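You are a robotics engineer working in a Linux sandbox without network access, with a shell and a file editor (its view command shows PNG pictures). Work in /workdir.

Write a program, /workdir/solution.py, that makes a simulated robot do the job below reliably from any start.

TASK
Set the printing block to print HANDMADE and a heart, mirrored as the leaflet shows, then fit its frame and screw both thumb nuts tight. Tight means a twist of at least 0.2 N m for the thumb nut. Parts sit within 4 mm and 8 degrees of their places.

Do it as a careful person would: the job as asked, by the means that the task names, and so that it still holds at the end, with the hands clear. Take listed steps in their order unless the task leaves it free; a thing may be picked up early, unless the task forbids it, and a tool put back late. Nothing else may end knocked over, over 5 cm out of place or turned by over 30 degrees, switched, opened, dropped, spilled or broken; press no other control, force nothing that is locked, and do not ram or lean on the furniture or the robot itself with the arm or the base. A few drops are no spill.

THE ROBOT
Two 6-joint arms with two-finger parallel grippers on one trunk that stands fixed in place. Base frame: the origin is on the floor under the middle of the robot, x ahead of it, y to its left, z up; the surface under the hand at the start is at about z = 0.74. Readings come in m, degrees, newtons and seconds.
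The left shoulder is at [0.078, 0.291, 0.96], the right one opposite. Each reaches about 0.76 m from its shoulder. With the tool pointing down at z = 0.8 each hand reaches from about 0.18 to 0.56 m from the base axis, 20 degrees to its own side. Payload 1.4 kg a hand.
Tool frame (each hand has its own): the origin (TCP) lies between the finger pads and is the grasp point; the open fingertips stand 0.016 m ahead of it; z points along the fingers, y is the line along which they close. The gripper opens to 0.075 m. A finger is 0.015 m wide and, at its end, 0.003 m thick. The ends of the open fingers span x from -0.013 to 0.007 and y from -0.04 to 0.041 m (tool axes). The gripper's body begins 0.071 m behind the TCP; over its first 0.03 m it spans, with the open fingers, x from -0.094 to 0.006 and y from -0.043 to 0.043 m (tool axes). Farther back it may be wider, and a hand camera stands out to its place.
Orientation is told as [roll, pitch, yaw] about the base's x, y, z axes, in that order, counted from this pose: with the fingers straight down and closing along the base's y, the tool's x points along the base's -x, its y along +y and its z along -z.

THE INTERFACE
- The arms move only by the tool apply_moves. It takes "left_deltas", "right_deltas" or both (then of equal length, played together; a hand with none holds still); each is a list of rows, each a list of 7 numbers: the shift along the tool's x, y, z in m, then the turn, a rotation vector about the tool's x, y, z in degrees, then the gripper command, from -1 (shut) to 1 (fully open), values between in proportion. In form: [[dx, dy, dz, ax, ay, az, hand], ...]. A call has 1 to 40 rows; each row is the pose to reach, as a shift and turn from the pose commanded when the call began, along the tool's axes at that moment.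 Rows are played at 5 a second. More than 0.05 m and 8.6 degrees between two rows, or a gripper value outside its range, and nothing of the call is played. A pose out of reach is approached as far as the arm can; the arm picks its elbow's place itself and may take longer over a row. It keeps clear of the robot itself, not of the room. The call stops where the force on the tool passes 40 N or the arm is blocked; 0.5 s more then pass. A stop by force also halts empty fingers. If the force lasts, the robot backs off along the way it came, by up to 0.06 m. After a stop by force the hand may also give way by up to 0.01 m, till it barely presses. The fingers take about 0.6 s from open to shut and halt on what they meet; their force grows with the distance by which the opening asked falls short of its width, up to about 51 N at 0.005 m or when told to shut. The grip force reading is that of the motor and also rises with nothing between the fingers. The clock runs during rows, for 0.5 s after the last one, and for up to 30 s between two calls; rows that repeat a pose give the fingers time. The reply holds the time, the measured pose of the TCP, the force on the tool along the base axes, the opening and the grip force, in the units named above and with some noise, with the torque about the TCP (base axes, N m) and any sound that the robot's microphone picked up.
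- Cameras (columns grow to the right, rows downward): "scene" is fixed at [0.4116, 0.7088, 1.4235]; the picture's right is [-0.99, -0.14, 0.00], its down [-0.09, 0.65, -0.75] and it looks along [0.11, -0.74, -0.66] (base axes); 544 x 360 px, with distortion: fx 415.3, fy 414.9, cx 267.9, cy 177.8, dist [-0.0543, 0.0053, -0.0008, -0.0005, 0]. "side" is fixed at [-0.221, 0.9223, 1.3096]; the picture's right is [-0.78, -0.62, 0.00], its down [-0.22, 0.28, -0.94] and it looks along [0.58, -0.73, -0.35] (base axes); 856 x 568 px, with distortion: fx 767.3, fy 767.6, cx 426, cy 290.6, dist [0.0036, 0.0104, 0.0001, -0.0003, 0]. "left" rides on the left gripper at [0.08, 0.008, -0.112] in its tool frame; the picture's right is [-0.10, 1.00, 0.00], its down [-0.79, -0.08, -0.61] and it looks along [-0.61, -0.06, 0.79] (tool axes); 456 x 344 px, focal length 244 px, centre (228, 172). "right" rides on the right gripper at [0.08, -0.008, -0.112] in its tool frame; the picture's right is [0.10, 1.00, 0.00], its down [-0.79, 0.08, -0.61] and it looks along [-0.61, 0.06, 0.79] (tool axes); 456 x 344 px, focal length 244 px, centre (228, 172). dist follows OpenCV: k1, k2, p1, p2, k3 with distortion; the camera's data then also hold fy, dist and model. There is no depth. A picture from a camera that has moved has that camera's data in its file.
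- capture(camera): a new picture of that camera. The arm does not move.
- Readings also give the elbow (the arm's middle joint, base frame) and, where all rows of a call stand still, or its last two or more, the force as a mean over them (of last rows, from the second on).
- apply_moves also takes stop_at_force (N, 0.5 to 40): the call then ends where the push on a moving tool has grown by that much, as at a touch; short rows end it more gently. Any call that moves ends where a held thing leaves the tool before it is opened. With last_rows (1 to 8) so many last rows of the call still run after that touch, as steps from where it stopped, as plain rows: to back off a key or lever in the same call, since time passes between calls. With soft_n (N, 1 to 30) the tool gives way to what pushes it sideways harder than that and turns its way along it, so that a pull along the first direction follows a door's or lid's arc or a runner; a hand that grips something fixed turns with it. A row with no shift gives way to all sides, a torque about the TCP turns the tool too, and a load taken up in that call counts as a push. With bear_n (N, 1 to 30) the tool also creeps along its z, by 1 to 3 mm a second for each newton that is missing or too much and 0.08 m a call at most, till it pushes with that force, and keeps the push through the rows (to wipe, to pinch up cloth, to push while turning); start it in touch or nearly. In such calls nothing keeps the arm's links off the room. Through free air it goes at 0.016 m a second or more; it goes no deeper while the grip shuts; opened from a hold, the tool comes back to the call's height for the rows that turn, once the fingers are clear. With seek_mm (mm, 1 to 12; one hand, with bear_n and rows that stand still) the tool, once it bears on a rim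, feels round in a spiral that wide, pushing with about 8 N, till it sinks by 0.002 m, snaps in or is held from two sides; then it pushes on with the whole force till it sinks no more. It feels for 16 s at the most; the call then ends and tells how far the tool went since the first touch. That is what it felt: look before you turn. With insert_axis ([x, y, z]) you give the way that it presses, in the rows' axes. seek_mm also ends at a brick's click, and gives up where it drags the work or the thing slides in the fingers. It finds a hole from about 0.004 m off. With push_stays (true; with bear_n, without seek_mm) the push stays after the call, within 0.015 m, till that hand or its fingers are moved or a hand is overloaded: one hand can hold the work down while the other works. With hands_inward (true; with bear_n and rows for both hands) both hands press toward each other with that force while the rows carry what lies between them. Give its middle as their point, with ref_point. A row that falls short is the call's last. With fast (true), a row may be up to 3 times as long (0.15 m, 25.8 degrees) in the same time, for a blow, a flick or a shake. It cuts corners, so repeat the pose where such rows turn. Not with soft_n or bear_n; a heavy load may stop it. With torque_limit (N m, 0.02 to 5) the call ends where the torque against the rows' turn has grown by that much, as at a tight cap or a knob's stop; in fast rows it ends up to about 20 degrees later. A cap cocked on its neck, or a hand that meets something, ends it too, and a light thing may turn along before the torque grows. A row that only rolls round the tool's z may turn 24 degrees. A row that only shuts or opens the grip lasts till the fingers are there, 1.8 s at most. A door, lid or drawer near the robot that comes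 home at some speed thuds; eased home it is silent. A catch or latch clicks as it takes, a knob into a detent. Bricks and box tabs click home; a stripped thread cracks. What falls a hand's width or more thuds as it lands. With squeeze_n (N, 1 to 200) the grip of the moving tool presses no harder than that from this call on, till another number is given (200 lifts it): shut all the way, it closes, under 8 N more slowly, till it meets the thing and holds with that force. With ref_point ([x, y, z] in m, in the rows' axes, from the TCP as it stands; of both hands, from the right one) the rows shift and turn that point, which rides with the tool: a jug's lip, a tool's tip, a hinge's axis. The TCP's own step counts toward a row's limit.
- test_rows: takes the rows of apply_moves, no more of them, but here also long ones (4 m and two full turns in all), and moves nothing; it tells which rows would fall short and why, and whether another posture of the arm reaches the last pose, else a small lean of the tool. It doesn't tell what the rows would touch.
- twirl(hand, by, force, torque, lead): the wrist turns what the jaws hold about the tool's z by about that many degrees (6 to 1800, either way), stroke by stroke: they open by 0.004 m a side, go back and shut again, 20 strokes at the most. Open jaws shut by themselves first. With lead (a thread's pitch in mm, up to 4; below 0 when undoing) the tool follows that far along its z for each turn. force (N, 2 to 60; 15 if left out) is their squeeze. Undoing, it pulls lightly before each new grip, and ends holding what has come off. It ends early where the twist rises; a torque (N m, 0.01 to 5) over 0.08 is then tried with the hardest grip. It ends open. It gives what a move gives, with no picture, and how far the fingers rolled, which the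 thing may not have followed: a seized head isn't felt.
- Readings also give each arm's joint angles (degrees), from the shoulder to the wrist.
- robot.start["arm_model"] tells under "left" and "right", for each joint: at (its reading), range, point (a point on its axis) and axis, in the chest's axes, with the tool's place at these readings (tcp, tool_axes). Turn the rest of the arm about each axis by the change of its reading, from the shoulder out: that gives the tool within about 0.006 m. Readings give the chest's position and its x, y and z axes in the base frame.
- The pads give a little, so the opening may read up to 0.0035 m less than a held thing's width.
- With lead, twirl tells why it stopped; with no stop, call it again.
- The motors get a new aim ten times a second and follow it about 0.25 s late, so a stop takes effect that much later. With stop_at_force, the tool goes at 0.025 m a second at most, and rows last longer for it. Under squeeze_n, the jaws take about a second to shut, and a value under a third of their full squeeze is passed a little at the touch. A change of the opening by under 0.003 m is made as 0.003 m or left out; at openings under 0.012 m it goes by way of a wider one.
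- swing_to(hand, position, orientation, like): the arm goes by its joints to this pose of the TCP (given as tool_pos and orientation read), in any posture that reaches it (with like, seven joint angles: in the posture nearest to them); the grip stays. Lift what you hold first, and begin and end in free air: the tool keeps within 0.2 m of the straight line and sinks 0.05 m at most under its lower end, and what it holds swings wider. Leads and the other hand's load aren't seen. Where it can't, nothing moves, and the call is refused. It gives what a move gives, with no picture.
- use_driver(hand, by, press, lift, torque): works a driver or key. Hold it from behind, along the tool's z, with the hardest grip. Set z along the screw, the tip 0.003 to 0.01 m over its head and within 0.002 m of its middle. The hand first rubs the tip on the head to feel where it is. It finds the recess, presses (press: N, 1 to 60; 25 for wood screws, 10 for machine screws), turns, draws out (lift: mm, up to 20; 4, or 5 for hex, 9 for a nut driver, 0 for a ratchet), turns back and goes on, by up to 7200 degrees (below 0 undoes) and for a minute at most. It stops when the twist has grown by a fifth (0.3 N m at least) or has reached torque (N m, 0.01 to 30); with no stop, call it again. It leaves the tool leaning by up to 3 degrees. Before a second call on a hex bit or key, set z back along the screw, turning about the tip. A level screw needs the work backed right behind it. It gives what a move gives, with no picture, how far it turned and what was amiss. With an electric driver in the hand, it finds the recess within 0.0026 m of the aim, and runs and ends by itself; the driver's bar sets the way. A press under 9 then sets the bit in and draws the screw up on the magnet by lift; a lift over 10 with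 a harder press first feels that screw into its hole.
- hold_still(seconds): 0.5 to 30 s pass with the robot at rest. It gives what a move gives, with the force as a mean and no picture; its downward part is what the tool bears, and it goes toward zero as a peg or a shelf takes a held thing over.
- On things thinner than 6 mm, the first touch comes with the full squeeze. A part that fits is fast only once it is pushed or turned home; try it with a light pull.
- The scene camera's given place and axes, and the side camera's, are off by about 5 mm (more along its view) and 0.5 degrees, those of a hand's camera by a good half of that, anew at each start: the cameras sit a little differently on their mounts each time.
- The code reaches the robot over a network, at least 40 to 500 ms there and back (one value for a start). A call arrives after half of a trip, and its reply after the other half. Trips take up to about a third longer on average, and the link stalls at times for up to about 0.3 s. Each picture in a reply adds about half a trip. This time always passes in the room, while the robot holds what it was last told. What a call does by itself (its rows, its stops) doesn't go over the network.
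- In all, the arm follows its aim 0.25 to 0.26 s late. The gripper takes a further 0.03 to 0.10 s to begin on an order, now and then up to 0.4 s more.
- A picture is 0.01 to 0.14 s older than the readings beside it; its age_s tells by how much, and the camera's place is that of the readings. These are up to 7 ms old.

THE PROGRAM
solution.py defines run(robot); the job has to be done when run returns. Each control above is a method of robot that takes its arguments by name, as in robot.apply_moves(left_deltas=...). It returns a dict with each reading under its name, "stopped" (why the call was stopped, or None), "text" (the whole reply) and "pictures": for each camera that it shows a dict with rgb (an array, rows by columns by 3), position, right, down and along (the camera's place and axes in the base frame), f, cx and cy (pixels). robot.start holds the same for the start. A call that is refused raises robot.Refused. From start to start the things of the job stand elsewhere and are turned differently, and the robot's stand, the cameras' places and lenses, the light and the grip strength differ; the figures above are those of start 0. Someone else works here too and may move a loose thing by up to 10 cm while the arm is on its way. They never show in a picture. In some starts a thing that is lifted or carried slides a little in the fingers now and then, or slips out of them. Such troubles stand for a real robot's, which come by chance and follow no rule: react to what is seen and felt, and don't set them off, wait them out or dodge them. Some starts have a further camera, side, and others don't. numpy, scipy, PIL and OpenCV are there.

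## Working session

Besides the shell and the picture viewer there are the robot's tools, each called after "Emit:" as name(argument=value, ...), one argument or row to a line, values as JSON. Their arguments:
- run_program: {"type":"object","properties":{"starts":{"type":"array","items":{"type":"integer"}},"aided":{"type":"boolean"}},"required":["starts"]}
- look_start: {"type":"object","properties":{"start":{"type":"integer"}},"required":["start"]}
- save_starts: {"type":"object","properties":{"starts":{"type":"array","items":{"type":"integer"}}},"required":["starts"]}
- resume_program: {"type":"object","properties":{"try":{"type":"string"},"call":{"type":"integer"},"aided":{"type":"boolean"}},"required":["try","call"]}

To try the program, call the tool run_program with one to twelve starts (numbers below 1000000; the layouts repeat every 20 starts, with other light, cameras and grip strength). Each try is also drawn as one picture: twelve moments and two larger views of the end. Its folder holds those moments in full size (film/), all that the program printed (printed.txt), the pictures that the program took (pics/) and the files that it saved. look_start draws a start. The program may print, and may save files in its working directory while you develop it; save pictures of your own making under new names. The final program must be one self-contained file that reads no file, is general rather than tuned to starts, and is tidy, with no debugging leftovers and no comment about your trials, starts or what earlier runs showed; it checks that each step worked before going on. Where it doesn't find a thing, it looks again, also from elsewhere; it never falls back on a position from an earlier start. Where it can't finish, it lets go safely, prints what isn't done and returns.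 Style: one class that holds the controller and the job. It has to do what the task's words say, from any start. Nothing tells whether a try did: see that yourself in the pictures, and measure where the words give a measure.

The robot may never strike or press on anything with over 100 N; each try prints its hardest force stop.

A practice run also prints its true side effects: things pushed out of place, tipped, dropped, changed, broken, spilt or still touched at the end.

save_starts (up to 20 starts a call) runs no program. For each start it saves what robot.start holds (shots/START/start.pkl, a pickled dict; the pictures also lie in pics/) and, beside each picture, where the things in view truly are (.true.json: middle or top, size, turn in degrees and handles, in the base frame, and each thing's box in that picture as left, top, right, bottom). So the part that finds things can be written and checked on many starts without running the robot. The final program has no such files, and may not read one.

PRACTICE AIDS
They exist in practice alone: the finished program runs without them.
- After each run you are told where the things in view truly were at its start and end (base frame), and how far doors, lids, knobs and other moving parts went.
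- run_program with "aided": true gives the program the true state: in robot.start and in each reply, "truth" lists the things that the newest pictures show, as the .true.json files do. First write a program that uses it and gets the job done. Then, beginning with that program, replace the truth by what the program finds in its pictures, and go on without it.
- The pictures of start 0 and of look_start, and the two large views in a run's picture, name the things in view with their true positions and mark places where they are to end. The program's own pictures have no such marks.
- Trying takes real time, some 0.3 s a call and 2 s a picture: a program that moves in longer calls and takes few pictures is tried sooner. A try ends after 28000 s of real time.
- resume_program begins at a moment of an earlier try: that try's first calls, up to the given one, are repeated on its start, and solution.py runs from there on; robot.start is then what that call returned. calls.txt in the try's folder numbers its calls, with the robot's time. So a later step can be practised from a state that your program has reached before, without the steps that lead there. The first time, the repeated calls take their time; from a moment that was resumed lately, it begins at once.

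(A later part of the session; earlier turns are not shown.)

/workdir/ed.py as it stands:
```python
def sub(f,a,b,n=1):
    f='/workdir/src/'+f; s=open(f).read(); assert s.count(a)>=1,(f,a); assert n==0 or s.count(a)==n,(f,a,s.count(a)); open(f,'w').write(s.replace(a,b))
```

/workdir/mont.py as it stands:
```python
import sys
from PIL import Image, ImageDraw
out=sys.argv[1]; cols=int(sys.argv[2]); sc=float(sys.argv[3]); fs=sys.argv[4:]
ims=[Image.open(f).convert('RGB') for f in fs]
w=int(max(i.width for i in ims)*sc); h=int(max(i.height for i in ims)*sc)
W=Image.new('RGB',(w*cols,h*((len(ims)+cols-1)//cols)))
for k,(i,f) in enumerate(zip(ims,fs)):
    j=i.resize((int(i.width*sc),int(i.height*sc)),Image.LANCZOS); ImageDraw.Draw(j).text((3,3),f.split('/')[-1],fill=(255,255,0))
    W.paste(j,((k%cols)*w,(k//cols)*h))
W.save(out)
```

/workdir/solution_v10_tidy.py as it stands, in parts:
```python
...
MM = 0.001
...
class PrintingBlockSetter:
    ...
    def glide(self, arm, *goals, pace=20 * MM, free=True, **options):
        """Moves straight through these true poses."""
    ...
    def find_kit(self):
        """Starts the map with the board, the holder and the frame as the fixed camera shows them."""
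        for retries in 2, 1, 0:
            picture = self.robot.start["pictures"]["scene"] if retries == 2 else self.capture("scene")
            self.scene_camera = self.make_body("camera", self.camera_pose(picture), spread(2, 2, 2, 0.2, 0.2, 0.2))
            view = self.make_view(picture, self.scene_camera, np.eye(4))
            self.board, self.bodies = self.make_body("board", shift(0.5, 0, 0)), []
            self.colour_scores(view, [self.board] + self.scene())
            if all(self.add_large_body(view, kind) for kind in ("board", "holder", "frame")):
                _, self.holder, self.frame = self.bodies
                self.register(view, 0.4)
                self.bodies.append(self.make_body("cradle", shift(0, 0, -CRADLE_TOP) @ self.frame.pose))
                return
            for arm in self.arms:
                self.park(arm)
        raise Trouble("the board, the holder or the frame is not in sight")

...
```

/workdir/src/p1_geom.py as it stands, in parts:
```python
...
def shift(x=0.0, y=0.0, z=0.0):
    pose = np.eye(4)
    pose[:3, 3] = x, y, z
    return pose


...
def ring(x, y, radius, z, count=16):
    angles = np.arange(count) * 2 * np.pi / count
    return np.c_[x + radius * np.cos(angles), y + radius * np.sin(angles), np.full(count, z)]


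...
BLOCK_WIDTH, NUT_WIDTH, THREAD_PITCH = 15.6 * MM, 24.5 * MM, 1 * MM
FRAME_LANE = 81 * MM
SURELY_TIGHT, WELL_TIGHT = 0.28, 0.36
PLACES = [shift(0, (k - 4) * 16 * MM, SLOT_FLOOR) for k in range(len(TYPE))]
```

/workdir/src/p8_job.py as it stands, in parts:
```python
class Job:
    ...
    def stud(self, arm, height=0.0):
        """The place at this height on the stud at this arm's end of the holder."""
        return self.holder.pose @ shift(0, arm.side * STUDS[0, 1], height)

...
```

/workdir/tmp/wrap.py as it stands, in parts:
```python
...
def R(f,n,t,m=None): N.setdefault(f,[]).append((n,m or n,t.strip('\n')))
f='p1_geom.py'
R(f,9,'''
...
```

Emit:
resume_program(
  try="041_start1050",
  call=261,
  aided=true,
)

```text
start 1050: the program ran to its end; ended at 671 s after 13 calls; force stops 0; side effects: none; picture: runs/055_start1050/film.png
truly, at the start (base frame, m): type holder middle [0.478, 0.086, 0.768], turned -90.0 degrees; letter h block middle [0.558, -0.099, 0.766], turned -84.0 degrees; letter a block middle [0.488, 0.331, 0.766], turned -88.0 degrees; letter n block middle [0.558, 0.271, 0.766], turned -93.0 degrees; letter d block middle [0.418, 0.271, 0.766], turned -86.0 degrees; letter m block middle [0.488, -0.099, 0.766], turned -94.0 degrees; letter a block middle [0.488, -0.159, 0.766], turned -87.0 degrees; letter d block middle [0.558, -0.159, 0.766], turned 87.0 degrees; letter e block middle [0.418, -0.099, 0.766], turned 93.0 degrees; heart block middle [0.488, 0.271, 0.766], turned 90.0 degrees; locking frame middle [0.613, 0.086, 0.763], turned -90.0 degrees; thumb nut middle [0.405, 0.13, 0.754], turned -90.0 degrees; thumb nut middle [0.405, 0.042, 0.754], turned -90.0 degrees; letter t block middle [0.418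, 0.331, 0.766], turned -96.0 degrees; printing project board middle [0.523, 0.086, 0.751], turned -90.0 degrees; letter l block middle [0.558, 0.331, 0.766], turned -85.0 degrees
truly, at the end (base frame, m): type holder middle [0.477, 0.085, 0.768], turned -90.0 degrees; letter h block middle [0.476, 0.021, 0.778], turned -90.0 degrees; letter a block middle [0.476, 0.037, 0.778], turned -90.0 degrees; letter n block middle [0.477, 0.053, 0.778], turned -91.0 degrees; letter d block middle [0.477, 0.069, 0.778], turned -90.0 degrees; letter m block middle [0.477, 0.084, 0.778], turned -91.0 degrees; letter a block middle [0.477, 0.1, 0.778], turned -91.0 degrees; letter d block middle [0.477, 0.116, 0.778], turned -91.0 degrees; letter e block middle [0.477, 0.132, 0.778], turned -91.0 degrees; heart block middle [0.477, 0.148, 0.778], turned -91.0 degrees; locking frame middle [0.477, 0.085, 0.775], turned -91.0 degrees; thumb nut middle [0.405, 0.13, 0.754], turned -90.0 degrees; thumb nut middle [0.405, 0.042, 0.754], turned -90.0 degrees; printing project board middle [0.523, 0.086, 0.751], turned -90.0 degrees; letter k block middle [0.418, -0.159, 0.766], turned -90.0 degrees; letter t block middle [0.418, 0.331, 0.766], turned -96.0 degrees
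True
```

```bash
cd /workdir && grep -E "PRESS|move" runs/055_start1050/trace.txt | cut -c1-110
```

```text
262   move r 24 t630 miss [ 1.2  0.2 -0.   0.1 -0.2  0. ] open 74.6 F [ 5. -2. -0.] Tz -0.04  
263   move l 20 t634 miss [-1.5  1.3 -1.2  0.1  0.3  0.2] open 0.0 F [-6.  1. -0.] Tz -0.08  
265   move l 10 t638 miss [0. 0. 0. 0. 0. 0.] open 0.0 F [-2.  0.  6.] Tz -0.01 stopped in row 10 (left hand):
266   move l 40 t647 miss [-0.7  0.5 -2.2  0.3  0.3 -0.1] open 0.0 F [ 7. -2. -2.] Tz -0.06  
267   move l 3 t648 miss [-0.2  0.4 -2.7  0.3  0.2 -0.1] open 0.0 F [ 6. -1. -2.] Tz -0.05  
268   move l 5 t650 miss [0. 0. 0. 0. 0. 0.] open 0.0 F [3. 0. 8.] Tz -0.02 stopped in row 5 (left hand): the 
269   move l 6 t652 miss [-0.1  0.5 -2.8 -0.1  0.2 -0. ] open 0.0 F [-0. -1. -4.] Tz 0.04  
269 PRESS left 0.9 ('true', array([-1.  ,  0.01, 33.  ]), 0, -90.0)
270   move l 19 t657 miss [-1.2 -0.3  0.   0.3  0.  -0.2] open 0.0 F [4. 2. 1.] Tz 0.04  
271   move r 29 t664 miss [ 2.7 -1.1 -5.1 -0.2  0.4 -0.6] open 0.0 F [-7. -6. -0.] Tz 0.05  
273   move r 10 t668 miss [-3.2 -3.3  5.2 -0.5  0.9 -0.4] open 0.0 F [-2. -2. 16.] Tz 0.07  
274   move r 6 t671 miss [ 0.8 -1.5 -3.5 -0.4  0.7 -0.5] open 0.0 F [-1. -0. -3.] Tz 0.04  
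274 PRESS right 0.2 ('true', array([ 0., -0., 27.]), 0, -91.0)
```

```bash
cd /workdir && ls runs | tail -4 && diff -r src_v10 src; grep -n -A24 "def press_end" src/p8_job.py
```

```text
052_start105
053_start117
054_start103
055_start1050
diff -r src_v10/p8_job.py src/p8_job.py
238c238,239
<         """Presses this arm's end of the frame with the shut fingers. Returns how far above its seat that end lies."""
---
>         """Presses this arm's end of the frame with the shut fingers, and stirs it if it hangs on the stud.
>         Returns how far above its seat that end lies."""
244,246c245,252
<         self.glide(arm, self.holder.pose @ raised(pose, -8 * MM), pace=6 * MM, free=False, stop_at_force=22)
<         give = GIVE_PER_NEWTON * self.reply[arm.name + "_contact_force"][2]
<         height = step_to(self.holder.pose @ pose, arm.hand.pose)[2] + give
---
>         for radius in 9, 12, None:
>             self.glide(arm, self.holder.pose @ raised(pose, -8 * MM), pace=6 * MM, free=False, stop_at_force=22)
>             give = GIVE_PER_NEWTON * self.reply[arm.name + "_contact_force"][2]
>             height = step_to(self.holder.pose @ pose, arm.hand.pose)[2] + give
>             if height < 3 * MM or not radius:
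>                 break
>             way = ring(0, 0, radius, height / MM - 1.5, 8)[[3, 7, 3, 1, 5, 1, 4, 0, 4]] * MM
>             self.glide(arm, *[self.holder.pose @ shift(*point) @ pose for point in way], pace=6 * MM, free=False)
237:    def press_end(self, arm):
238-        """Presses this arm's end of the frame with the shut fingers, and stirs it if it hangs on the stud.
239-        Returns how far above its seat that end lies."""
240-        poses = np.array([hand_pose((0, 90 * arm.side, FRAME_TOP / MM), heading, -20, 0, FINGERTIP)
241-                          for heading in range(-60, 61, 30)])
242-        pose = poses[np.argmin(self.strain(arm, self.holder.pose @ poses))]
243-        arm.grip = 0
244-        self.approach(arm, lambda: self.holder.pose @ raised(pose, 25 * MM), self.holder)
245-        for radius in 9, 12, None:
246-            self.glide(arm, self.holder.pose @ raised(pose, -8 * MM), pace=6 * MM, free=False, stop_at_force=22)
247-            give = GIVE_PER_NEWTON * self.reply[arm.name + "_contact_force"][2]
248-            height = step_to(self.holder.pose @ pose, arm.hand.pose)[2] + give
249-            if height < 3 * MM or not radius:
250-                break
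251-            way = ring(0, 0, radius, height / MM - 1.5, 8)[[3, 7, 3, 1, 5, 1, 4, 0, 4]] * MM
252-            self.glide(arm, *[self.holder.pose @ shift(*point) @ pose for point in way], pace=6 * MM, free=False)
253-        self.rise(arm, HOVER)
254-        return height
255-
256-    def lower_frame(self, arm):
257-        """Lets the frame down over the type and then onto the studs, with the other hand's camera watching.
258-        Where it is caught, it is lifted a little and aimed anew."""
259-        frame, level = self.frame, PAD_TOP
260-        row = shift(-0.3 * MM, np.mean([block.pose[1, 3] for block in self.row()]))
261-
```

```bash
cd /workdir && python3 - <<'E'
from ed import sub
sub('p8_job.py','''        """Presses this arm's end of the frame with the shut fingers, and stirs it if it hangs on the stud.
''','''        """Presses this arm's end of the frame with the shut fingers, which rub it to and fro if it hangs on the stud.
''')
sub('p8_job.py','for radius in 9, 12, None:','for retries in 2, 1, 0:')
sub('p8_job.py','if height < 3 * MM or not radius:','if height < 3 * MM or not retries:')
sub('p8_job.py','''            way = ring(0, 0, radius, height / MM - 1.5, 8)[[3, 7, 3, 1, 5, 1, 4, 0, 4]] * MM
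            self.glide(arm, *[self.holder.pose @ shift(*point) @ pose for point in way], pace=6 * MM, free=False)
''','''            strokes = [self.holder.pose @ shift(x, y, height - 1.5 * MM) @ pose for x, y in RUBBING]
            self.glide(arm, *strokes, pace=6 * MM, free=False)
''')
sub('p1_geom.py','''FRAME_LANE = 81 * MM
''','''FRAME_LANE = 81 * MM
RUBBING = 8.5 * MM * np.array([[-1, 1], [1, -1], [-1, 1], [1, 1], [-1, -1], [1, 1], [-1.4, 0], [1.4, 0], [-1.4, 0]])
''')
E
python3 build.py; awk 'length>120{print FILENAME": "FNR}' solution.py; python3 -c "import ast;ast.parse(open('solution.py').read())"; rm -rf src_v11; cp -r src src_v11; cp solution.py solution_v11_tidy.py; diff solution_v10_tidy.py solution.py
```

```text
332a333
> RUBBING = 8.5 * MM * np.array([[-1, 1], [1, -1], [-1, 1], [1, 1], [-1, -1], [1, 1], [-1.4, 0], [1.4, 0], [-1.4, 0]])
1683c1684,1685
<         """Presses this arm's end of the frame with the shut fingers. Returns how far above its seat that end lies."""
---
>         """Presses this arm's end of the frame with the shut fingers, which rub it to and fro if it hangs on the stud.
>         Returns how far above its seat that end lies."""
1689,1691c1691,1698
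<         self.glide(arm, self.holder.pose @ raised(pose, -8 * MM), pace=6 * MM, free=False, stop_at_force=22)
<         give = GIVE_PER_NEWTON * self.reply[arm.name + "_contact_force"][2]
<         height = step_to(self.holder.pose @ pose, arm.hand.pose)[2] + give
---
>         for retries in 2, 1, 0:
>             self.glide(arm, self.holder.pose @ raised(pose, -8 * MM), pace=6 * MM, free=False, stop_at_force=22)
>             give = GIVE_PER_NEWTON * self.reply[arm.name + "_contact_force"][2]
>             height = step_to(self.holder.pose @ pose, arm.hand.pose)[2] + give
>             if height < 3 * MM or not retries:
>                 break
>             strokes = [self.holder.pose @ shift(x, y, height - 1.5 * MM) @ pose for x, y in RUBBING]
>             self.glide(arm, *strokes, pace=6 * MM, free=False)
```

Emit:
run_program(
  starts=[424,425,426,427,428,429,430,431,437,441,443,445],
)

```text
start 424: the program ran to its end; ended at 1249 s after 550 calls; force stops 0; side effects: none; picture: runs/056_start424/film.png
truly, at the start (base frame, m): type holder middle [0.478, 0.047, 0.768], turned -90.0 degrees; letter h block middle [0.56, -0.138, 0.766], turned -84.0 degrees; letter a block middle [0.487, 0.292, 0.766], turned -88.0 degrees; letter n block middle [0.557, 0.232, 0.766], turned -93.0 degrees; letter d block middle [0.417, 0.231, 0.766], turned -86.0 degrees; letter m block middle [0.49, -0.138, 0.766], turned -94.0 degrees; letter a block middle [0.49, -0.198, 0.766], turned -87.0 degrees; letter d block middle [0.56, -0.198, 0.766], turned 87.0 degrees; letter e block middle [0.42, -0.139, 0.766], turned 93.0 degrees; heart block middle [0.487, 0.232, 0.766], turned 90.0 degrees; locking frame middle [0.613, 0.048, 0.763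], turned -90.0 degrees; thumb nut middle [0.405, 0.09, 0.754], turned -90.0 degrees; thumb nut middle [0.406, 0.002, 0.754], turned -90.0 degrees; letter t block middle [0.417, 0.291, 0.766], turned -96.0 degrees; letter k block middle [0.42, -0.199, 0.766], turned -90.0 degrees; printing project board middle [0.523, 0.047, 0.751], turned -90.0 degrees
truly, at the end (base frame, m): type holder middle [0.479, 0.046, 0.768], turned -91.0 degrees; letter h block middle [0.478, -0.018, 0.778], turned -91.0 degrees; letter a block middle [0.478, -0.002, 0.778], turned -91.0 degrees; letter n block middle [0.478, 0.014, 0.778], turned -92.0 degrees; letter d block middle [0.479, 0.03, 0.778], turned -92.0 degrees; letter m block middle [0.479, 0.045, 0.778], turned -92.0 degrees; letter a block middle [0.48, 0.061, 0.778], turned -92.0 degrees; letter d block middle [0.48, 0.077, 0.778], turned -92.0 degrees; letter e block middle [0.48, 0.093, 0.778], turned -92.0 degrees; heart block middle [0.481, 0.11, 0.778], turned -92.0 degrees; locking frame middle [0.479, 0.047, 0.775], turned -91.0 degrees; thumb nut middle [0.482, 0.156, 0.784], turned -140.0 degrees; thumb nut middle [0.477, -0.064, 0.784], turned -133.0 degrees; letter t block middle [0.417, 0.291, 0.766], turned -96.0 degrees; letter k block middle [0.42, -0.199, 0.766], turned -90.0 degrees; letter l block middle [0.557, 0.292, 0.766], turned -85.0 degrees
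An attempt to set the M in place 5 failed: the fingers would catch the next block.
An attempt to fit the frame failed: the left hand lost its part.
An attempt to fit the frame failed: the frame can't be gripped where it seems to lie.
An attempt to fit the frame failed: the frame can't be gripped where it seems to lie.
An attempt to fit the frame failed: the frame can't be gripped where it seems to lie.
An attempt to fit the frame failed: the frame lies otherwise than planned.
An attempt to set the left nut on its stud failed: the nut is not seen where it should be.
The printing block is set. Twist on the nuts: 0.40 and 0.40 N m.

start 425: the program ran to its end; ended at 1232 s after 511 calls; force stops 0; side effects: none; picture: runs/056_start425/film.png
truly, at the start (base frame, m): type holder middle [0.473, 0.053, 0.768], turned -87.0 degrees; letter h block middle [0.562, -0.128, 0.766], turned -81.0 degrees; letter a block middle [0.471, 0.299, 0.766], turned -85.0 degrees; letter n block middle [0.544, 0.242, 0.766], turned -90.0 degrees; letter d block middle [0.404, 0.235, 0.766], turned -83.0 degrees; letter m block middle [0.492, -0.131, 0.766], turned -91.0 degrees; letter a block middle [0.495, -0.191, 0.766], turned -84.0 degrees; letter d block middle [0.565, -0.187, 0.766], turned 90.0 degrees; letter e block middle [0.423, -0.134, 0.766], turned 96.0 degrees; heart block middle [0.474, 0.239, 0.766], turned 93.0 degrees; locking frame middle [0.608, 0.06, 0.763], turned -87.0 degrees; thumb nut middle [0.398, 0.094, 0.754], turned -87.0 degrees; thumb nut middle [0.403, 0.006, 0.754], turned -87.0 degrees; letter t block middle [0.402, 0.295, 0.766], turned -93.0 degrees; letter l block middle [0.541, 0.302, 0.766], turned -82.0 degrees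; printing project board middle [0.518, 0.056, 0.751], turned -87.0 degrees
truly, at the end (base frame, m): type holder middle [0.477, 0.056, 0.768], turned -89.0 degrees; letter h block middle [0.478, -0.008, 0.778], turned -89.0 degrees; letter a block middle [0.478, 0.007, 0.778], turned -89.0 degrees; letter n block middle [0.478, 0.023, 0.778], turned -89.0 degrees; letter d block middle [0.477, 0.039, 0.778], turned -89.0 degrees; letter m block middle [0.477, 0.055, 0.778], turned -89.0 degrees; letter a block middle [0.477, 0.071, 0.778], turned -89.0 degrees; letter d block middle [0.477, 0.086, 0.778], turned -90.0 degrees; letter e block middle [0.477, 0.102, 0.778], turned -90.0 degrees; heart block middle [0.477, 0.118, 0.778], turned -89.0 degrees; locking frame middle [0.478, 0.056, 0.775], turned -89.0 degrees; thumb nut middle [0.476, 0.166, 0.784], turned -15.0 degrees; thumb nut middle [0.478, -0.054, 0.784], turned -118.0 degrees; letter t block middle [0.402, 0.294, 0.766], turned -93.0 degrees; letter k block middle [0.426, -0.195, 0.766], turned -87.0 degrees; letter l block middle [0.542, 0.301, 0.766], turned -82.0 degrees
The printing block is set. Twist on the nuts: 0.39 and 0.43 N m.

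start 426: the program ran to its end; ended at 1186 s after 523 calls; force stops 0; side effects: none; picture: runs/056_start426/film.png
truly, at the start (base frame, m): type holder middle [0.478, 0.054, 0.768], turned -91.0 degrees; letter h block middle [0.556, -0.132, 0.766], turned -85.0 degrees; letter a block middle [0.491, 0.299, 0.766], turned -89.0 degrees; letter n block middle [0.56, 0.238, 0.766], turned -94.0 degrees; letter d block middle [0.42, 0.24, 0.766], turned -87.0 degrees; letter m block middle [0.486, -0.131, 0.766], turned -95.0 degrees; letter a block middle [0.485, -0.191, 0.766], turned -88.0 degrees; letter d block middle [0.555, -0.192, 0.766], turned 86.0 degrees; letter e block middle [0.416, -0.13, 0.766], turned 92.0 degrees; heart block middle [0.49, 0.239, 0.766], turned 89.0 degrees; locking frame middle [0.613, 0.052, 0.763], turned -91.0 degrees; thumb nut middle [0.406, 0.099, 0.754], turned -91.0 degrees; thumb nut middle [0.405, 0.011, 0.754], turned -91.0 degrees; letter t block middle [0.421, 0.3, 0.766], turned -97.0 degrees; letter k block middle [0.415, -0.19, 0.766], turned -91.0 degrees; printing project board middle [0.523, 0.053, 0.751], turned -91.0 degrees
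truly, at the end (base frame, m): type holder middle [0.479, 0.052, 0.768], turned -92.0 degrees; letter h block middle [0.477, -0.012, 0.778], turned -92.0 degrees; letter a block middle [0.477, 0.003, 0.778], turned -92.0 degrees; letter n block middle [0.478, 0.019, 0.778], turned -92.0 degrees; letter d block middle [0.478, 0.035, 0.778], turned -92.0 degrees; letter m block middle [0.479, 0.051, 0.778], turned -92.0 degrees; letter a block middle [0.48, 0.067, 0.778], turned -93.0 degrees; letter d block middle [0.48, 0.082, 0.778], turned -93.0 degrees; letter e block middle [0.481, 0.098, 0.778], turned -93.0 degrees; heart block middle [0.482, 0.115, 0.778], turned -93.0 degrees; locking frame middle [0.479, 0.051, 0.775], turned -92.0 degrees; thumb nut middle [0.484, 0.162, 0.784], turned -126.0 degrees; thumb nut middle [0.475, -0.058, 0.784], turned -122.0 degrees; letter t block middle [0.421, 0.3, 0.766], turned -97.0 degrees; letter k block middle [0.415, -0.19, 0.766], turned -91.0 degrees; letter l block middle [0.561, 0.298, 0.766], turned -86.0 degrees
The printing block is set. Twist on the nuts: 0.44 and 0.38 N m.

start 427: the program ran to its end; ended at 1275 s after 547 calls; force stops 0; side effects: none; picture: runs/056_start427/film.png
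truly, at the start (base frame, m): type holder middle [0.477, 0.082, 0.768], turned -91.0 degrees; letter h block middle [0.555, -0.104, 0.766], turned -85.0 degrees; letter a block middle [0.49, 0.326, 0.766], turned -89.0 degrees; letter n block middle [0.559, 0.266, 0.766], turned -94.0 degrees; letter d block middle [0.419, 0.267, 0.766], turned -87.0 degrees; letter m block middle [0.485, -0.104, 0.766], turned -95.0 degrees; letter a block middle [0.485, -0.164, 0.766], turned -88.0 degrees; letter d block middle [0.555, -0.164, 0.766], turned 86.0 degrees; letter e block middle [0.415, -0.103, 0.766], turned 92.0 degrees; heart block middle [0.489, 0.266, 0.766], turned 89.0 degrees; locking frame middle [0.612, 0.08, 0.763], turned -91.0 degrees; thumb nut middle [0.405, 0.126, 0.754], turned -91.0 degrees; thumb nut middle [0.404, 0.038, 0.754], turned -91.0 degrees; letter t block middle [0.42, 0.327, 0.766], turned -97.0 degrees; letter k block middle [0.415, -0.163, 0.766], turned -91.0 degrees; printing project board middle [0.522, 0.081, 0.751], turned -91.0 degrees
truly, at the end (base frame, m): type holder middle [0.48, 0.081, 0.768], turned -91.0 degrees; letter h block middle [0.478, 0.016, 0.778], turned -91.0 degrees; letter a block middle [0.478, 0.032, 0.778], turned -91.0 degrees; letter n block middle [0.478, 0.048, 0.778], turned -91.0 degrees; letter d block middle [0.479, 0.064, 0.778], turned -92.0 degrees; letter m block middle [0.479, 0.079, 0.778], turned -91.0 degrees; letter a block middle [0.48, 0.095, 0.778], turned -91.0 degrees; letter d block middle [0.48, 0.111, 0.778], turned -91.0 degrees; letter e block middle [0.48, 0.127, 0.778], turned -91.0 degrees; heart block middle [0.481, 0.143, 0.778], turned -91.0 degrees; locking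 frame middle [0.479, 0.08, 0.775], turned -91.0 degrees; thumb nut middle [0.482, 0.191, 0.784], turned -42.0 degrees; thumb nut middle [0.477, -0.029, 0.784], turned -114.0 degrees; letter t block middle [0.42, 0.328, 0.766], turned -97.0 degrees; letter k block middle [0.415, -0.162, 0.766], turned -91.0 degrees; letter l block middle [0.56, 0.326, 0.766], turned -86.0 degrees
The printing block is set. Twist on the nuts: 0.40 and 0.38 N m.

start 428: the program ran to its end; ended at 1339 s after 581 calls; force stops 0; side effects: none; picture: runs/056_start428/film.png
truly, at the start (base frame, m): type holder middle [0.488, 0.079, 0.768], turned -88.0 degrees; letter h block middle [0.575, -0.103, 0.766], turned -82.0 degrees; letter a block middle [0.488, 0.324, 0.766], turned -86.0 degrees; letter n block middle [0.56, 0.267, 0.766], turned -91.0 degrees; letter d block middle [0.42, 0.261, 0.766], turned -84.0 degrees; letter m block middle [0.505, -0.106, 0.766], turned -92.0 degrees; letter a block middle [0.508, -0.166, 0.766], turned -85.0 degrees; letter d block middle [0.578, -0.163, 0.766], turned 89.0 degrees; letter e block middle [0.436, -0.109, 0.766], turned 95.0 degrees; heart block middle [0.49, 0.264, 0.766], turned 92.0 degrees; locking frame middle [0.623, 0.084, 0.763], turned -88.0 degrees; thumb nut middle [0.413, 0.119, 0.754], turned -88.0 degrees; thumb nut middle [0.417, 0.032, 0.754], turned -88.0 degrees; letter t block middle [0.418, 0.321, 0.766], turned -94.0 degrees; letter k block middle [0.438, -0.169, 0.766], turned -88.0 degrees; letter l block middle [0.558, 0.327, 0.766], turned -83.0 degrees
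truly, at the end (base frame, m): type holder middle [0.49, 0.081, 0.768], turned -89.0 degrees; letter h block middle [0.491, 0.017, 0.778], turned -89.0 degrees; letter a block middle [0.49, 0.033, 0.778], turned -89.0 degrees; letter n block middle [0.49, 0.049, 0.778], turned -89.0 degrees; letter d block middle [0.49, 0.065, 0.778], turned -89.0 degrees; letter m block middle [0.489, 0.081, 0.778], turned -89.0 degrees; letter a block middle [0.489, 0.096, 0.778], turned -89.0 degrees; letter d block middle [0.489, 0.113, 0.778], turned -89.0 degrees; letter e block middle [0.489, 0.129, 0.778], turned -89.0 degrees; heart block middle [0.488, 0.145, 0.778], turned -89.0 degrees; locking frame middle [0.489, 0.081, 0.775], turned -89.0 degrees; thumb nut middle [0.488, 0.191, 0.784], turned -111.0 degrees; thumb nut middle [0.491, -0.029, 0.784], turned -112.0 degrees; letter t block middle [0.418, 0.321, 0.766], turned -94.0 degrees; letter k block middle [0.438, -0.169, 0.766], turned -88.0 degrees; letter l block middle [0.558, 0.327, 0.766], turned -83.0 degrees
The printing block is set. Twist on the nuts: 0.40 and 0.41 N m.

start 429: the program ran to its end; ended at 1330 s after 531 calls; force stops 0; side effects: none; picture: runs/056_start429/film.png
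truly, at the start (base frame, m): type holder middle [0.467, 0.084, 0.768], turned -90.0 degrees; letter h block middle [0.548, -0.101, 0.766], turned -84.0 degrees; letter a block middle [0.477, 0.329, 0.766], turned -88.0 degrees; letter n block middle [0.547, 0.269, 0.766], turned -93.0 degrees; letter d block middle [0.407, 0.269, 0.766], turned -86.0 degrees; letter m block middle [0.478, -0.101, 0.766], turned -94.0 degrees; letter a block middle [0.478, -0.161, 0.766], turned -87.0 degrees; letter d block middle [0.548, -0.161, 0.766], turned 87.0 degrees; letter e block middle [0.408, -0.101, 0.766], turned 93.0 degrees; heart block middle [0.477, 0.269, 0.766], turned 90.0 degrees; locking frame middle [0.602, 0.084, 0.763], turned -90.0 degrees; thumb nut middle [0.394, 0.128, 0.754], turned -90.0 degrees; thumb nut middle [0.394, 0.04, 0.754], turned -90.0 degrees; letter t block middle [0.407, 0.329, 0.766], turned -96.0 degrees; letter k block middle [0.408, -0.161, 0.766], turned -90.0 degrees; printing project board middle [0.512, 0.084, 0.751], turned -90.0 degrees
truly, at the end (base frame, m): type holder middle [0.468, 0.087, 0.768], turned -92.0 degrees; letter h block middle [0.466, 0.025, 0.778], turned -92.0 degrees; letter a block middle [0.467, 0.041, 0.778], turned -92.0 degrees; letter n block middle [0.467, 0.057, 0.778], turned -92.0 degrees; letter d block middle [0.468, 0.073, 0.778], turned -92.0 degrees; letter m block middle [0.469, 0.088, 0.778], turned -92.0 degrees; letter a block middle [0.469, 0.104, 0.778], turned -92.0 degrees; letter d block middle [0.47, 0.12, 0.778], turned -92.0 degrees; letter e block middle [0.47, 0.136, 0.778], turned -92.0 degrees; heart block middle [0.471, 0.152, 0.778], turned -92.0 degrees; locking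 frame middle [0.468, 0.088, 0.775], turned -92.0 degrees; thumb nut middle [0.473, 0.197, 0.784], turned -56.0 degrees; thumb nut middle [0.464, -0.023, 0.784], turned -106.0 degrees; letter t block middle [0.407, 0.329, 0.766], turned -96.0 degrees; letter k block middle [0.408, -0.161, 0.766], turned -90.0 degrees; letter l block middle [0.547, 0.329, 0.766], turned -85.0 degrees
The printing block is set. Twist on the nuts: 0.38 and 0.38 N m.

start 430: the program ran to its end; ended at 1324 s after 520 calls; force stops 0; side effects: none; picture: runs/056_start430/film.png
truly, at the start (base frame, m): type holder middle [0.478, 0.086, 0.768], turned -90.0 degrees; letter h block middle [0.558, -0.099, 0.766], turned -84.0 degrees; letter a block middle [0.488, 0.331, 0.766], turned -88.0 degrees; letter n block middle [0.558, 0.271, 0.766], turned -93.0 degrees; letter d block middle [0.418, 0.271, 0.766], turned -86.0 degrees; letter m block middle [0.488, -0.099, 0.766], turned -94.0 degrees; letter a block middle [0.488, -0.159, 0.766], turned -87.0 degrees; letter d block middle [0.558, -0.159, 0.766], turned 87.0 degrees; letter e block middle [0.418, -0.099, 0.766], turned 93.0 degrees; heart block middle [0.488, 0.271, 0.766], turned 90.0 degrees; locking frame middle [0.613, 0.086, 0.763], turned -90.0 degrees; thumb nut middle [0.405, 0.13, 0.754], turned -90.0 degrees; thumb nut middle [0.405, 0.042, 0.754], turned -90.0 degrees; letter t block middle [0.418, 0.331, 0.766], turned -96.0 degrees; letter k block middle [0.418, -0.159, 0.766], turned -90.0 degrees; letter l block middle [0.558, 0.331, 0.766], turned -85.0 degrees
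truly, at the end (base frame, m): type holder middle [0.479, 0.087, 0.768], turned -92.0 degrees; letter h block middle [0.477, 0.024, 0.778], turned -92.0 degrees; letter a block middle [0.477, 0.04, 0.778], turned -92.0 degrees; letter n block middle [0.478, 0.056, 0.778], turned -92.0 degrees; letter d block middle [0.478, 0.072, 0.778], turned -92.0 degrees; letter m block middle [0.479, 0.088, 0.778], turned -92.0 degrees; letter a block middle [0.479, 0.104, 0.778], turned -92.0 degrees; letter d block middle [0.48, 0.12, 0.778], turned -91.0 degrees; letter e block middle [0.481, 0.136, 0.778], turned -91.0 degrees; heart block middle [0.481, 0.152, 0.778], turned -92.0 degrees; locking frame middle [0.479, 0.088, 0.775], turned -92.0 degrees; thumb nut middle [0.483, 0.197, 0.784], turned -102.0 degrees; thumb nut middle [0.475, -0.023, 0.784], turned -104.0 degrees; letter t block middle [0.418, 0.331, 0.766], turned -96.0 degrees; letter k block middle [0.418, -0.159, 0.766], turned -90.0 degrees; letter l block middle [0.558, 0.331, 0.766], turned -85.0 degrees
The printing block is set. Twist on the nuts: 0.43 and 0.39 N m.

start 431: the program ran to its end; ended at 1155 s after 512 calls; force stops 0; side effects: none; picture: runs/056_start431/film.png
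truly, at the start (base frame, m): type holder middle [0.469, 0.071, 0.768], turned -88.0 degrees; letter h block middle [0.557, -0.111, 0.766], turned -82.0 degrees; letter a block middle [0.47, 0.316, 0.766], turned -86.0 degrees; letter n block middle [0.542, 0.259, 0.766], turned -91.0 degrees; letter d block middle [0.402, 0.253, 0.766], turned -84.0 degrees; letter m block middle [0.487, -0.114, 0.766], turned -92.0 degrees; letter a block middle [0.489, -0.174, 0.766], turned -85.0 degrees; letter d block middle [0.559, -0.171, 0.766], turned 89.0 degrees; letter e block middle [0.417, -0.116, 0.766], turned 95.0 degrees; heart block middle [0.472, 0.256, 0.766], turned 92.0 degrees; locking frame middle [0.604, 0.076, 0.763], turned -88.0 degrees; thumb nut middle [0.395, 0.112, 0.754], turned -88.0 degrees; thumb nut middle [0.398, 0.024, 0.754], turned -88.0 degrees; letter t block middle [0.4, 0.313, 0.766], turned -94.0 degrees; letter k block middle [0.419, -0.176, 0.766], turned -88.0 degrees; letter l block middle [0.539, 0.319, 0.766], turned -83.0 degrees
truly, at the end (base frame, m): type holder middle [0.472, 0.072, 0.768], turned -90.0 degrees; letter h block middle [0.472, 0.008, 0.778], turned -88.0 degrees; letter a block middle [0.471, 0.024, 0.778], turned -90.0 degrees; letter n block middle [0.471, 0.04, 0.778], turned -90.0 degrees; letter d block middle [0.471, 0.056, 0.778], turned -90.0 degrees; letter m block middle [0.471, 0.072, 0.778], turned -90.0 degrees; letter a block middle [0.471, 0.089, 0.778], turned -90.0 degrees; letter d block middle [0.471, 0.104, 0.778], turned -90.0 degrees; letter e block middle [0.471, 0.12, 0.778], turned -90.0 degrees; heart block middle [0.472, 0.136, 0.778], turned -90.0 degrees; locking frame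 middle [0.471, 0.072, 0.775], turned -90.0 degrees; thumb nut middle [0.471, 0.182, 0.784], turned -107.0 degrees; thumb nut middle [0.472, -0.038, 0.784], turned -80.0 degrees; letter t block middle [0.4, 0.313, 0.766], turned -94.0 degrees; letter k block middle [0.419, -0.176, 0.766], turned -88.0 degrees; letter l block middle [0.54, 0.319, 0.766], turned -83.0 degrees
The printing block is set. Twist on the nuts: 0.41 and 0.40 N m.

start 437: the program ran to its end; ended at 247 s after 87 calls; force stops 0; side effects: none; picture: runs/056_start437/film.png
truly, at the start (base frame, m): type holder middle [0.469, 0.061, 0.768], turned -87.0 degrees; letter h block middle [0.558, -0.119, 0.766], turned -81.0 degrees; letter a block middle [0.467, 0.307, 0.766], turned -85.0 degrees; letter n block middle [0.54, 0.25, 0.766], turned -90.0 degrees; letter d block middle [0.4, 0.243, 0.766], turned -83.0 degrees; letter m block middle [0.489, -0.123, 0.766], turned -91.0 degrees; letter a block middle [0.492, -0.183, 0.766], turned -84.0 degrees; letter d block middle [0.561, -0.179, 0.766], turned 90.0 degrees; letter e block middle [0.419, -0.126, 0.766], turned 96.0 degrees; heart block middle [0.47, 0.247, 0.766], turned 93.0 degrees; locking frame middle [0.604, 0.068, 0.763], turned -87.0 degrees; thumb nut middle [0.394, 0.102, 0.754], turned -87.0 degrees; thumb nut middle [0.399, 0.014, 0.754], turned -87.0 degrees; letter t block middle [0.397, 0.303, 0.766], turned -93.0 degrees; letter k block middle [0.422, -0.186, 0.766], turned -87.0 degrees; printing project board middle [0.514, 0.064, 0.751], turned -87.0 degrees
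truly, at the end (base frame, m): type holder middle [0.469, 0.061, 0.768], turned -87.0 degrees; letter h block middle [0.473, 0.004, 0.778], turned -87.0 degrees; letter a block middle [0.467, 0.307, 0.766], turned -85.0 degrees; letter n block middle [0.54, 0.25, 0.766], turned -90.0 degrees; letter d block middle [0.4, 0.243, 0.766], turned -83.0 degrees; letter m block middle [0.489, -0.123, 0.766], turned -91.0 degrees; letter a block middle [0.492, -0.183, 0.766], turned -84.0 degrees; letter d block middle [0.561, -0.179, 0.766], turned 90.0 degrees; letter e block middle [0.419, -0.126, 0.766], turned 96.0 degrees; heart block middle [0.47, 0.247, 0.766], turned 93.0 degrees; locking frame middle [0.604, 0.068, 0.763], turned -87.0 degrees; thumb nut middle [0.394, 0.102, 0.754], turned -87.0 degrees; thumb nut middle [0.399, 0.014, 0.754], turned -87.0 degrees; letter t block middle [0.397, 0.303, 0.766], turned -93.0 degrees; letter k block middle [0.422, -0.186, 0.766], turned -87.0 degrees; letter l block middle [0.537, 0.31, 0.766], turned -82.0 degrees
An attempt to set the A in place 2 failed: the block can't be gripped where it seems to lie.
An attempt to set the A in place 2 failed: the block can't be gripped where it seems to lie.
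An attempt to set the A in place 2 failed: the block can't be gripped where it seems to lie.
An attempt to set the A in place 2 failed: the block can't be gripped where it seems to lie.
An attempt to set the A in place 2 failed: the block can't be gripped where it seems to lie.
An attempt to set the A in place 2 failed: the block can't be gripped where it seems to lie.
An attempt to set the A in place 2 failed: the block can't be gripped where it seems to lie.
An attempt to set the A in place 2 failed: the block can't be gripped where it seems to lie.
An attempt to set the A in place 2 failed: the block can't be gripped where it seems to lie.
An attempt to set the A in place 2 failed: the block can't be gripped where it seems to lie.
An attempt to set the A in place 2 failed: the block can't be gripped where it seems to lie.
An attempt to set the A in place 2 failed: the block can't be gripped where it seems to lie.
Not done: set the A in place 2; set the N in place 3; set the D in place 4; set the M in place 5; set the A in place 6; set the D in place 7; set the E in place 8; set the heart in place 9; check the row; fit the frame; press the frame down; set the left nut on its stud; set the right nut on its stud; screw the left nut tight; screw the right nut tight; check the finished block.

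start 441: the program ran to its end; ended at 1111 s after 503 calls; force stops 0; side effects: none; picture: runs/056_start441/film.png
truly, at the start (base frame, m): type holder middle [0.492, 0.023, 0.768], turned -90.0 degrees; letter h block middle [0.572, -0.161, 0.766], turned -84.0 degrees; letter a block middle [0.501, 0.268, 0.766], turned -88.0 degrees; letter n block middle [0.571, 0.209, 0.766], turned -93.0 degrees; letter d block middle [0.431, 0.208, 0.766], turned -86.0 degrees; letter m block middle [0.502, -0.162, 0.766], turned -94.0 degrees; letter a block middle [0.502, -0.222, 0.766], turned -87.0 degrees; letter d block middle [0.572, -0.221, 0.766], turned 87.0 degrees; letter e block middle [0.432, -0.162, 0.766], turned 93.0 degrees; heart block middle [0.501, 0.208, 0.766], turned 90.0 degrees; locking frame middle [0.627, 0.024, 0.763], turned -90.0 degrees; thumb nut middle [0.418, 0.067, 0.754], turned -90.0 degrees; thumb nut middle [0.419, -0.021, 0.754], turned -90.0 degrees; letter k block middle [0.432, -0.222, 0.766], turned -90.0 degrees; letter t block middle [0.431, 0.268, 0.766], turned -96.0 degrees; letter l block middle [0.571, 0.269, 0.766], turned -85.0 degrees
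truly, at the end (base frame, m): type holder middle [0.491, 0.017, 0.768], turned -93.0 degrees; letter h block middle [0.487, -0.047, 0.778], turned -93.0 degrees; letter a block middle [0.488, -0.031, 0.778], turned -93.0 degrees; letter n block middle [0.489, -0.015, 0.778], turned -93.0 degrees; letter d block middle [0.49, 0.001, 0.778], turned -93.0 degrees; letter m block middle [0.491, 0.016, 0.778], turned -93.0 degrees; letter a block middle [0.491, 0.032, 0.778], turned -93.0 degrees; letter d block middle [0.492, 0.048, 0.778], turned -93.0 degrees; letter e block middle [0.493, 0.064, 0.778], turned -93.0 degrees; heart block middle [0.494, 0.08, 0.778], turned -93.0 degrees; locking frame middle [0.491, 0.017, 0.775], turned -93.0 degrees; thumb nut middle [0.496, 0.127, 0.784], turned -59.0 degrees; thumb nut middle [0.486, -0.093, 0.784], turned -153.0 degrees; letter t block middle [0.431, 0.268, 0.766], turned -96.0 degrees; letter k block middle [0.432, -0.222, 0.766], turned -90.0 degrees; letter l block middle [0.571, 0.269, 0.766], turned -85.0 degrees
The printing block is set. Twist on the nuts: 0.44 and 0.36 N m.

start 443: the program ran to its end; ended at 1085 s after 509 calls; force stops 0; side effects: none; picture: runs/056_start443/film.png
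truly, at the start (base frame, m): type holder middle [0.474, 0.006, 0.768], turned -88.0 degrees; letter h block middle [0.559, -0.176, 0.766], turned -82.0 degrees; letter a block middle [0.476, 0.252, 0.766], turned -86.0 degrees; letter n block middle [0.548, 0.194, 0.766], turned -91.0 degrees; letter d block middle [0.408, 0.19, 0.766], turned -84.0 degrees; letter m block middle [0.489, -0.178, 0.766], turned -92.0 degrees; letter a block middle [0.491, -0.238, 0.766], turned -85.0 degrees; letter d block middle [0.561, -0.236, 0.766], turned 89.0 degrees; letter e block middle [0.419, -0.18, 0.766], turned 95.0 degrees; heart block middle [0.478, 0.192, 0.766], turned 92.0 degrees; locking frame middle [0.608, 0.01, 0.763], turned -88.0 degrees; thumb nut middle [0.399, 0.048, 0.754], turned -88.0 degrees; thumb nut middle [0.402, -0.04, 0.754], turned -88.0 degrees; letter t block middle [0.407, 0.25, 0.766], turned -94.0 degrees; letter l block middle [0.546, 0.254, 0.766], turned -83.0 degrees; printing project board middle [0.519, 0.008, 0.751], turned -88.0 degrees
truly, at the end (base frame, m): type holder middle [0.475, 0.004, 0.768], turned -91.0 degrees; letter h block middle [0.474, -0.059, 0.778], turned -91.0 degrees; letter a block middle [0.474, -0.042, 0.778], turned -90.0 degrees; letter n block middle [0.474, -0.026, 0.778], turned -91.0 degrees; letter d block middle [0.474, -0.011, 0.778], turned -91.0 degrees; letter m block middle [0.475, 0.005, 0.778], turned -91.0 degrees; letter a block middle [0.475, 0.021, 0.778], turned -91.0 degrees; letter d block middle [0.475, 0.037, 0.778], turned -91.0 degrees; letter e block middle [0.475, 0.053, 0.778], turned -91.0 degrees; heart block middle [0.476, 0.068, 0.778], turned -91.0 degrees; locking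 frame middle [0.475, 0.005, 0.775], turned -91.0 degrees; thumb nut middle [0.476, 0.114, 0.784], turned -70.0 degrees; thumb nut middle [0.473, -0.106, 0.784], turned -59.0 degrees; letter t block middle [0.406, 0.25, 0.766], turned -94.0 degrees; letter k block middle [0.421, -0.24, 0.766], turned -88.0 degrees; letter l block middle [0.546, 0.254, 0.766], turned -83.0 degrees
An attempt to set the E in place 8 failed: the fingers would catch the next block.
An attempt to set the E in place 8 failed: something is in the way.
The printing block is set. Twist on the nuts: 0.38 and 0.42 N m.

start 445: the program ran to its end; ended at 1172 s after 526 calls; force stops 0; side effects: none; picture: runs/056_start445/film.png
truly, at the start (base frame, m): type holder middle [0.473, 0.053, 0.768], turned -87.0 degrees; letter h block middle [0.562, -0.128, 0.766], turned -81.0 degrees; letter a block middle [0.471, 0.299, 0.766], turned -85.0 degrees; letter n block middle [0.544, 0.242, 0.766], turned -90.0 degrees; letter d block middle [0.404, 0.235, 0.766], turned -83.0 degrees; letter m block middle [0.492, -0.131, 0.766], turned -91.0 degrees; letter a block middle [0.495, -0.191, 0.766], turned -84.0 degrees; letter d block middle [0.565, -0.187, 0.766], turned 90.0 degrees; letter e block middle [0.423, -0.134, 0.766], turned 96.0 degrees; heart block middle [0.474, 0.239, 0.766], turned 93.0 degrees; locking frame middle [0.608, 0.06, 0.763], turned -87.0 degrees; thumb nut middle [0.398, 0.094, 0.754], turned -87.0 degrees; thumb nut middle [0.403, 0.006, 0.754], turned -87.0 degrees; letter t block middle [0.402, 0.295, 0.766], turned -93.0 degrees; letter l block middle [0.541, 0.302, 0.766], turned -82.0 degrees; printing project board middle [0.518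, 0.056, 0.751], turned -87.0 degrees
truly, at the end (base frame, m): type holder middle [0.475, 0.052, 0.768], turned -89.0 degrees; letter h block middle [0.476, -0.012, 0.778], turned -89.0 degrees; letter a block middle [0.476, 0.004, 0.778], turned -89.0 degrees; letter n block middle [0.475, 0.019, 0.778], turned -89.0 degrees; letter d block middle [0.475, 0.035, 0.778], turned -89.0 degrees; letter m block middle [0.475, 0.051, 0.778], turned -89.0 degrees; letter a block middle [0.475, 0.067, 0.778], turned -89.0 degrees; letter d block middle [0.474, 0.083, 0.778], turned -89.0 degrees; letter e block middle [0.474, 0.099, 0.778], turned -89.0 degrees; heart block middle [0.474, 0.114, 0.778], turned -89.0 degrees; locking frame middle [0.475, 0.052, 0.775], turned -89.0 degrees; thumb nut middle [0.474, 0.162, 0.784], turned -3.0 degrees; thumb nut middle [0.477, -0.058, 0.784], turned -119.0 degrees; letter t block middle [0.402, 0.294, 0.766], turned -93.0 degrees; letter k block middle [0.426, -0.195, 0.766], turned -87.0 degrees; letter l block middle [0.541, 0.301, 0.766], turned -82.0 degrees
The printing block is set. Twist on the nuts: 0.36 and 0.43 N m.
```

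```bash
cd /workdir
P=runs/056_start437/pics; ls $P | grep png | tr '\n' ' '; python3 mont.py tmp/m437.png 3 1.2 $(ls $P/*.png | sed -n '11,16p'); sed -n 14,34p runs/056_start437/calls.txt | tr '\n' ';'
```

```text
000_left.png 000_right.png 000_scene.png 000_side.png 004_left.png 006_left.png 009_left.png 014_right.png 016_right.png 019_right.png 022_right.png 028_right.png 031_right.png 038_right.png 043_left.png 048_right.png 053_left.png 058_right.png 061_scene.png 063_left.png 066_left.png 068_left.png 070_left.png 074_right.png 077_right.png 079_right.png 083_left.png 087_right.png 090_scene.png 092_left.png 095_left.png 097_left.png 099_left.png 103_right.png 105_right.png 107_right.png 111_left.png 115_right.png 14 31.9 s capture;15 39.1 s apply_moves;16 39.2 s capture;17 41.7 s apply_moves;18 43.5 s apply_moves;19 45.4 s apply_moves;20 49.4 s apply_moves;21 49.6 s capture;22 51.8 s apply_moves;23 51.9 s capture;24 57.9 s apply_moves;25 59.9 s apply_moves;26 61.2 s apply_moves;27 63.1 s apply_moves;28 63.3 s capture;29 70.3 s apply_moves;30 75.8 s apply_moves;31 75.9 s capture;32 82.2 s apply_moves;33 87.8 s apply_moves;34 88.0 s capture;
```

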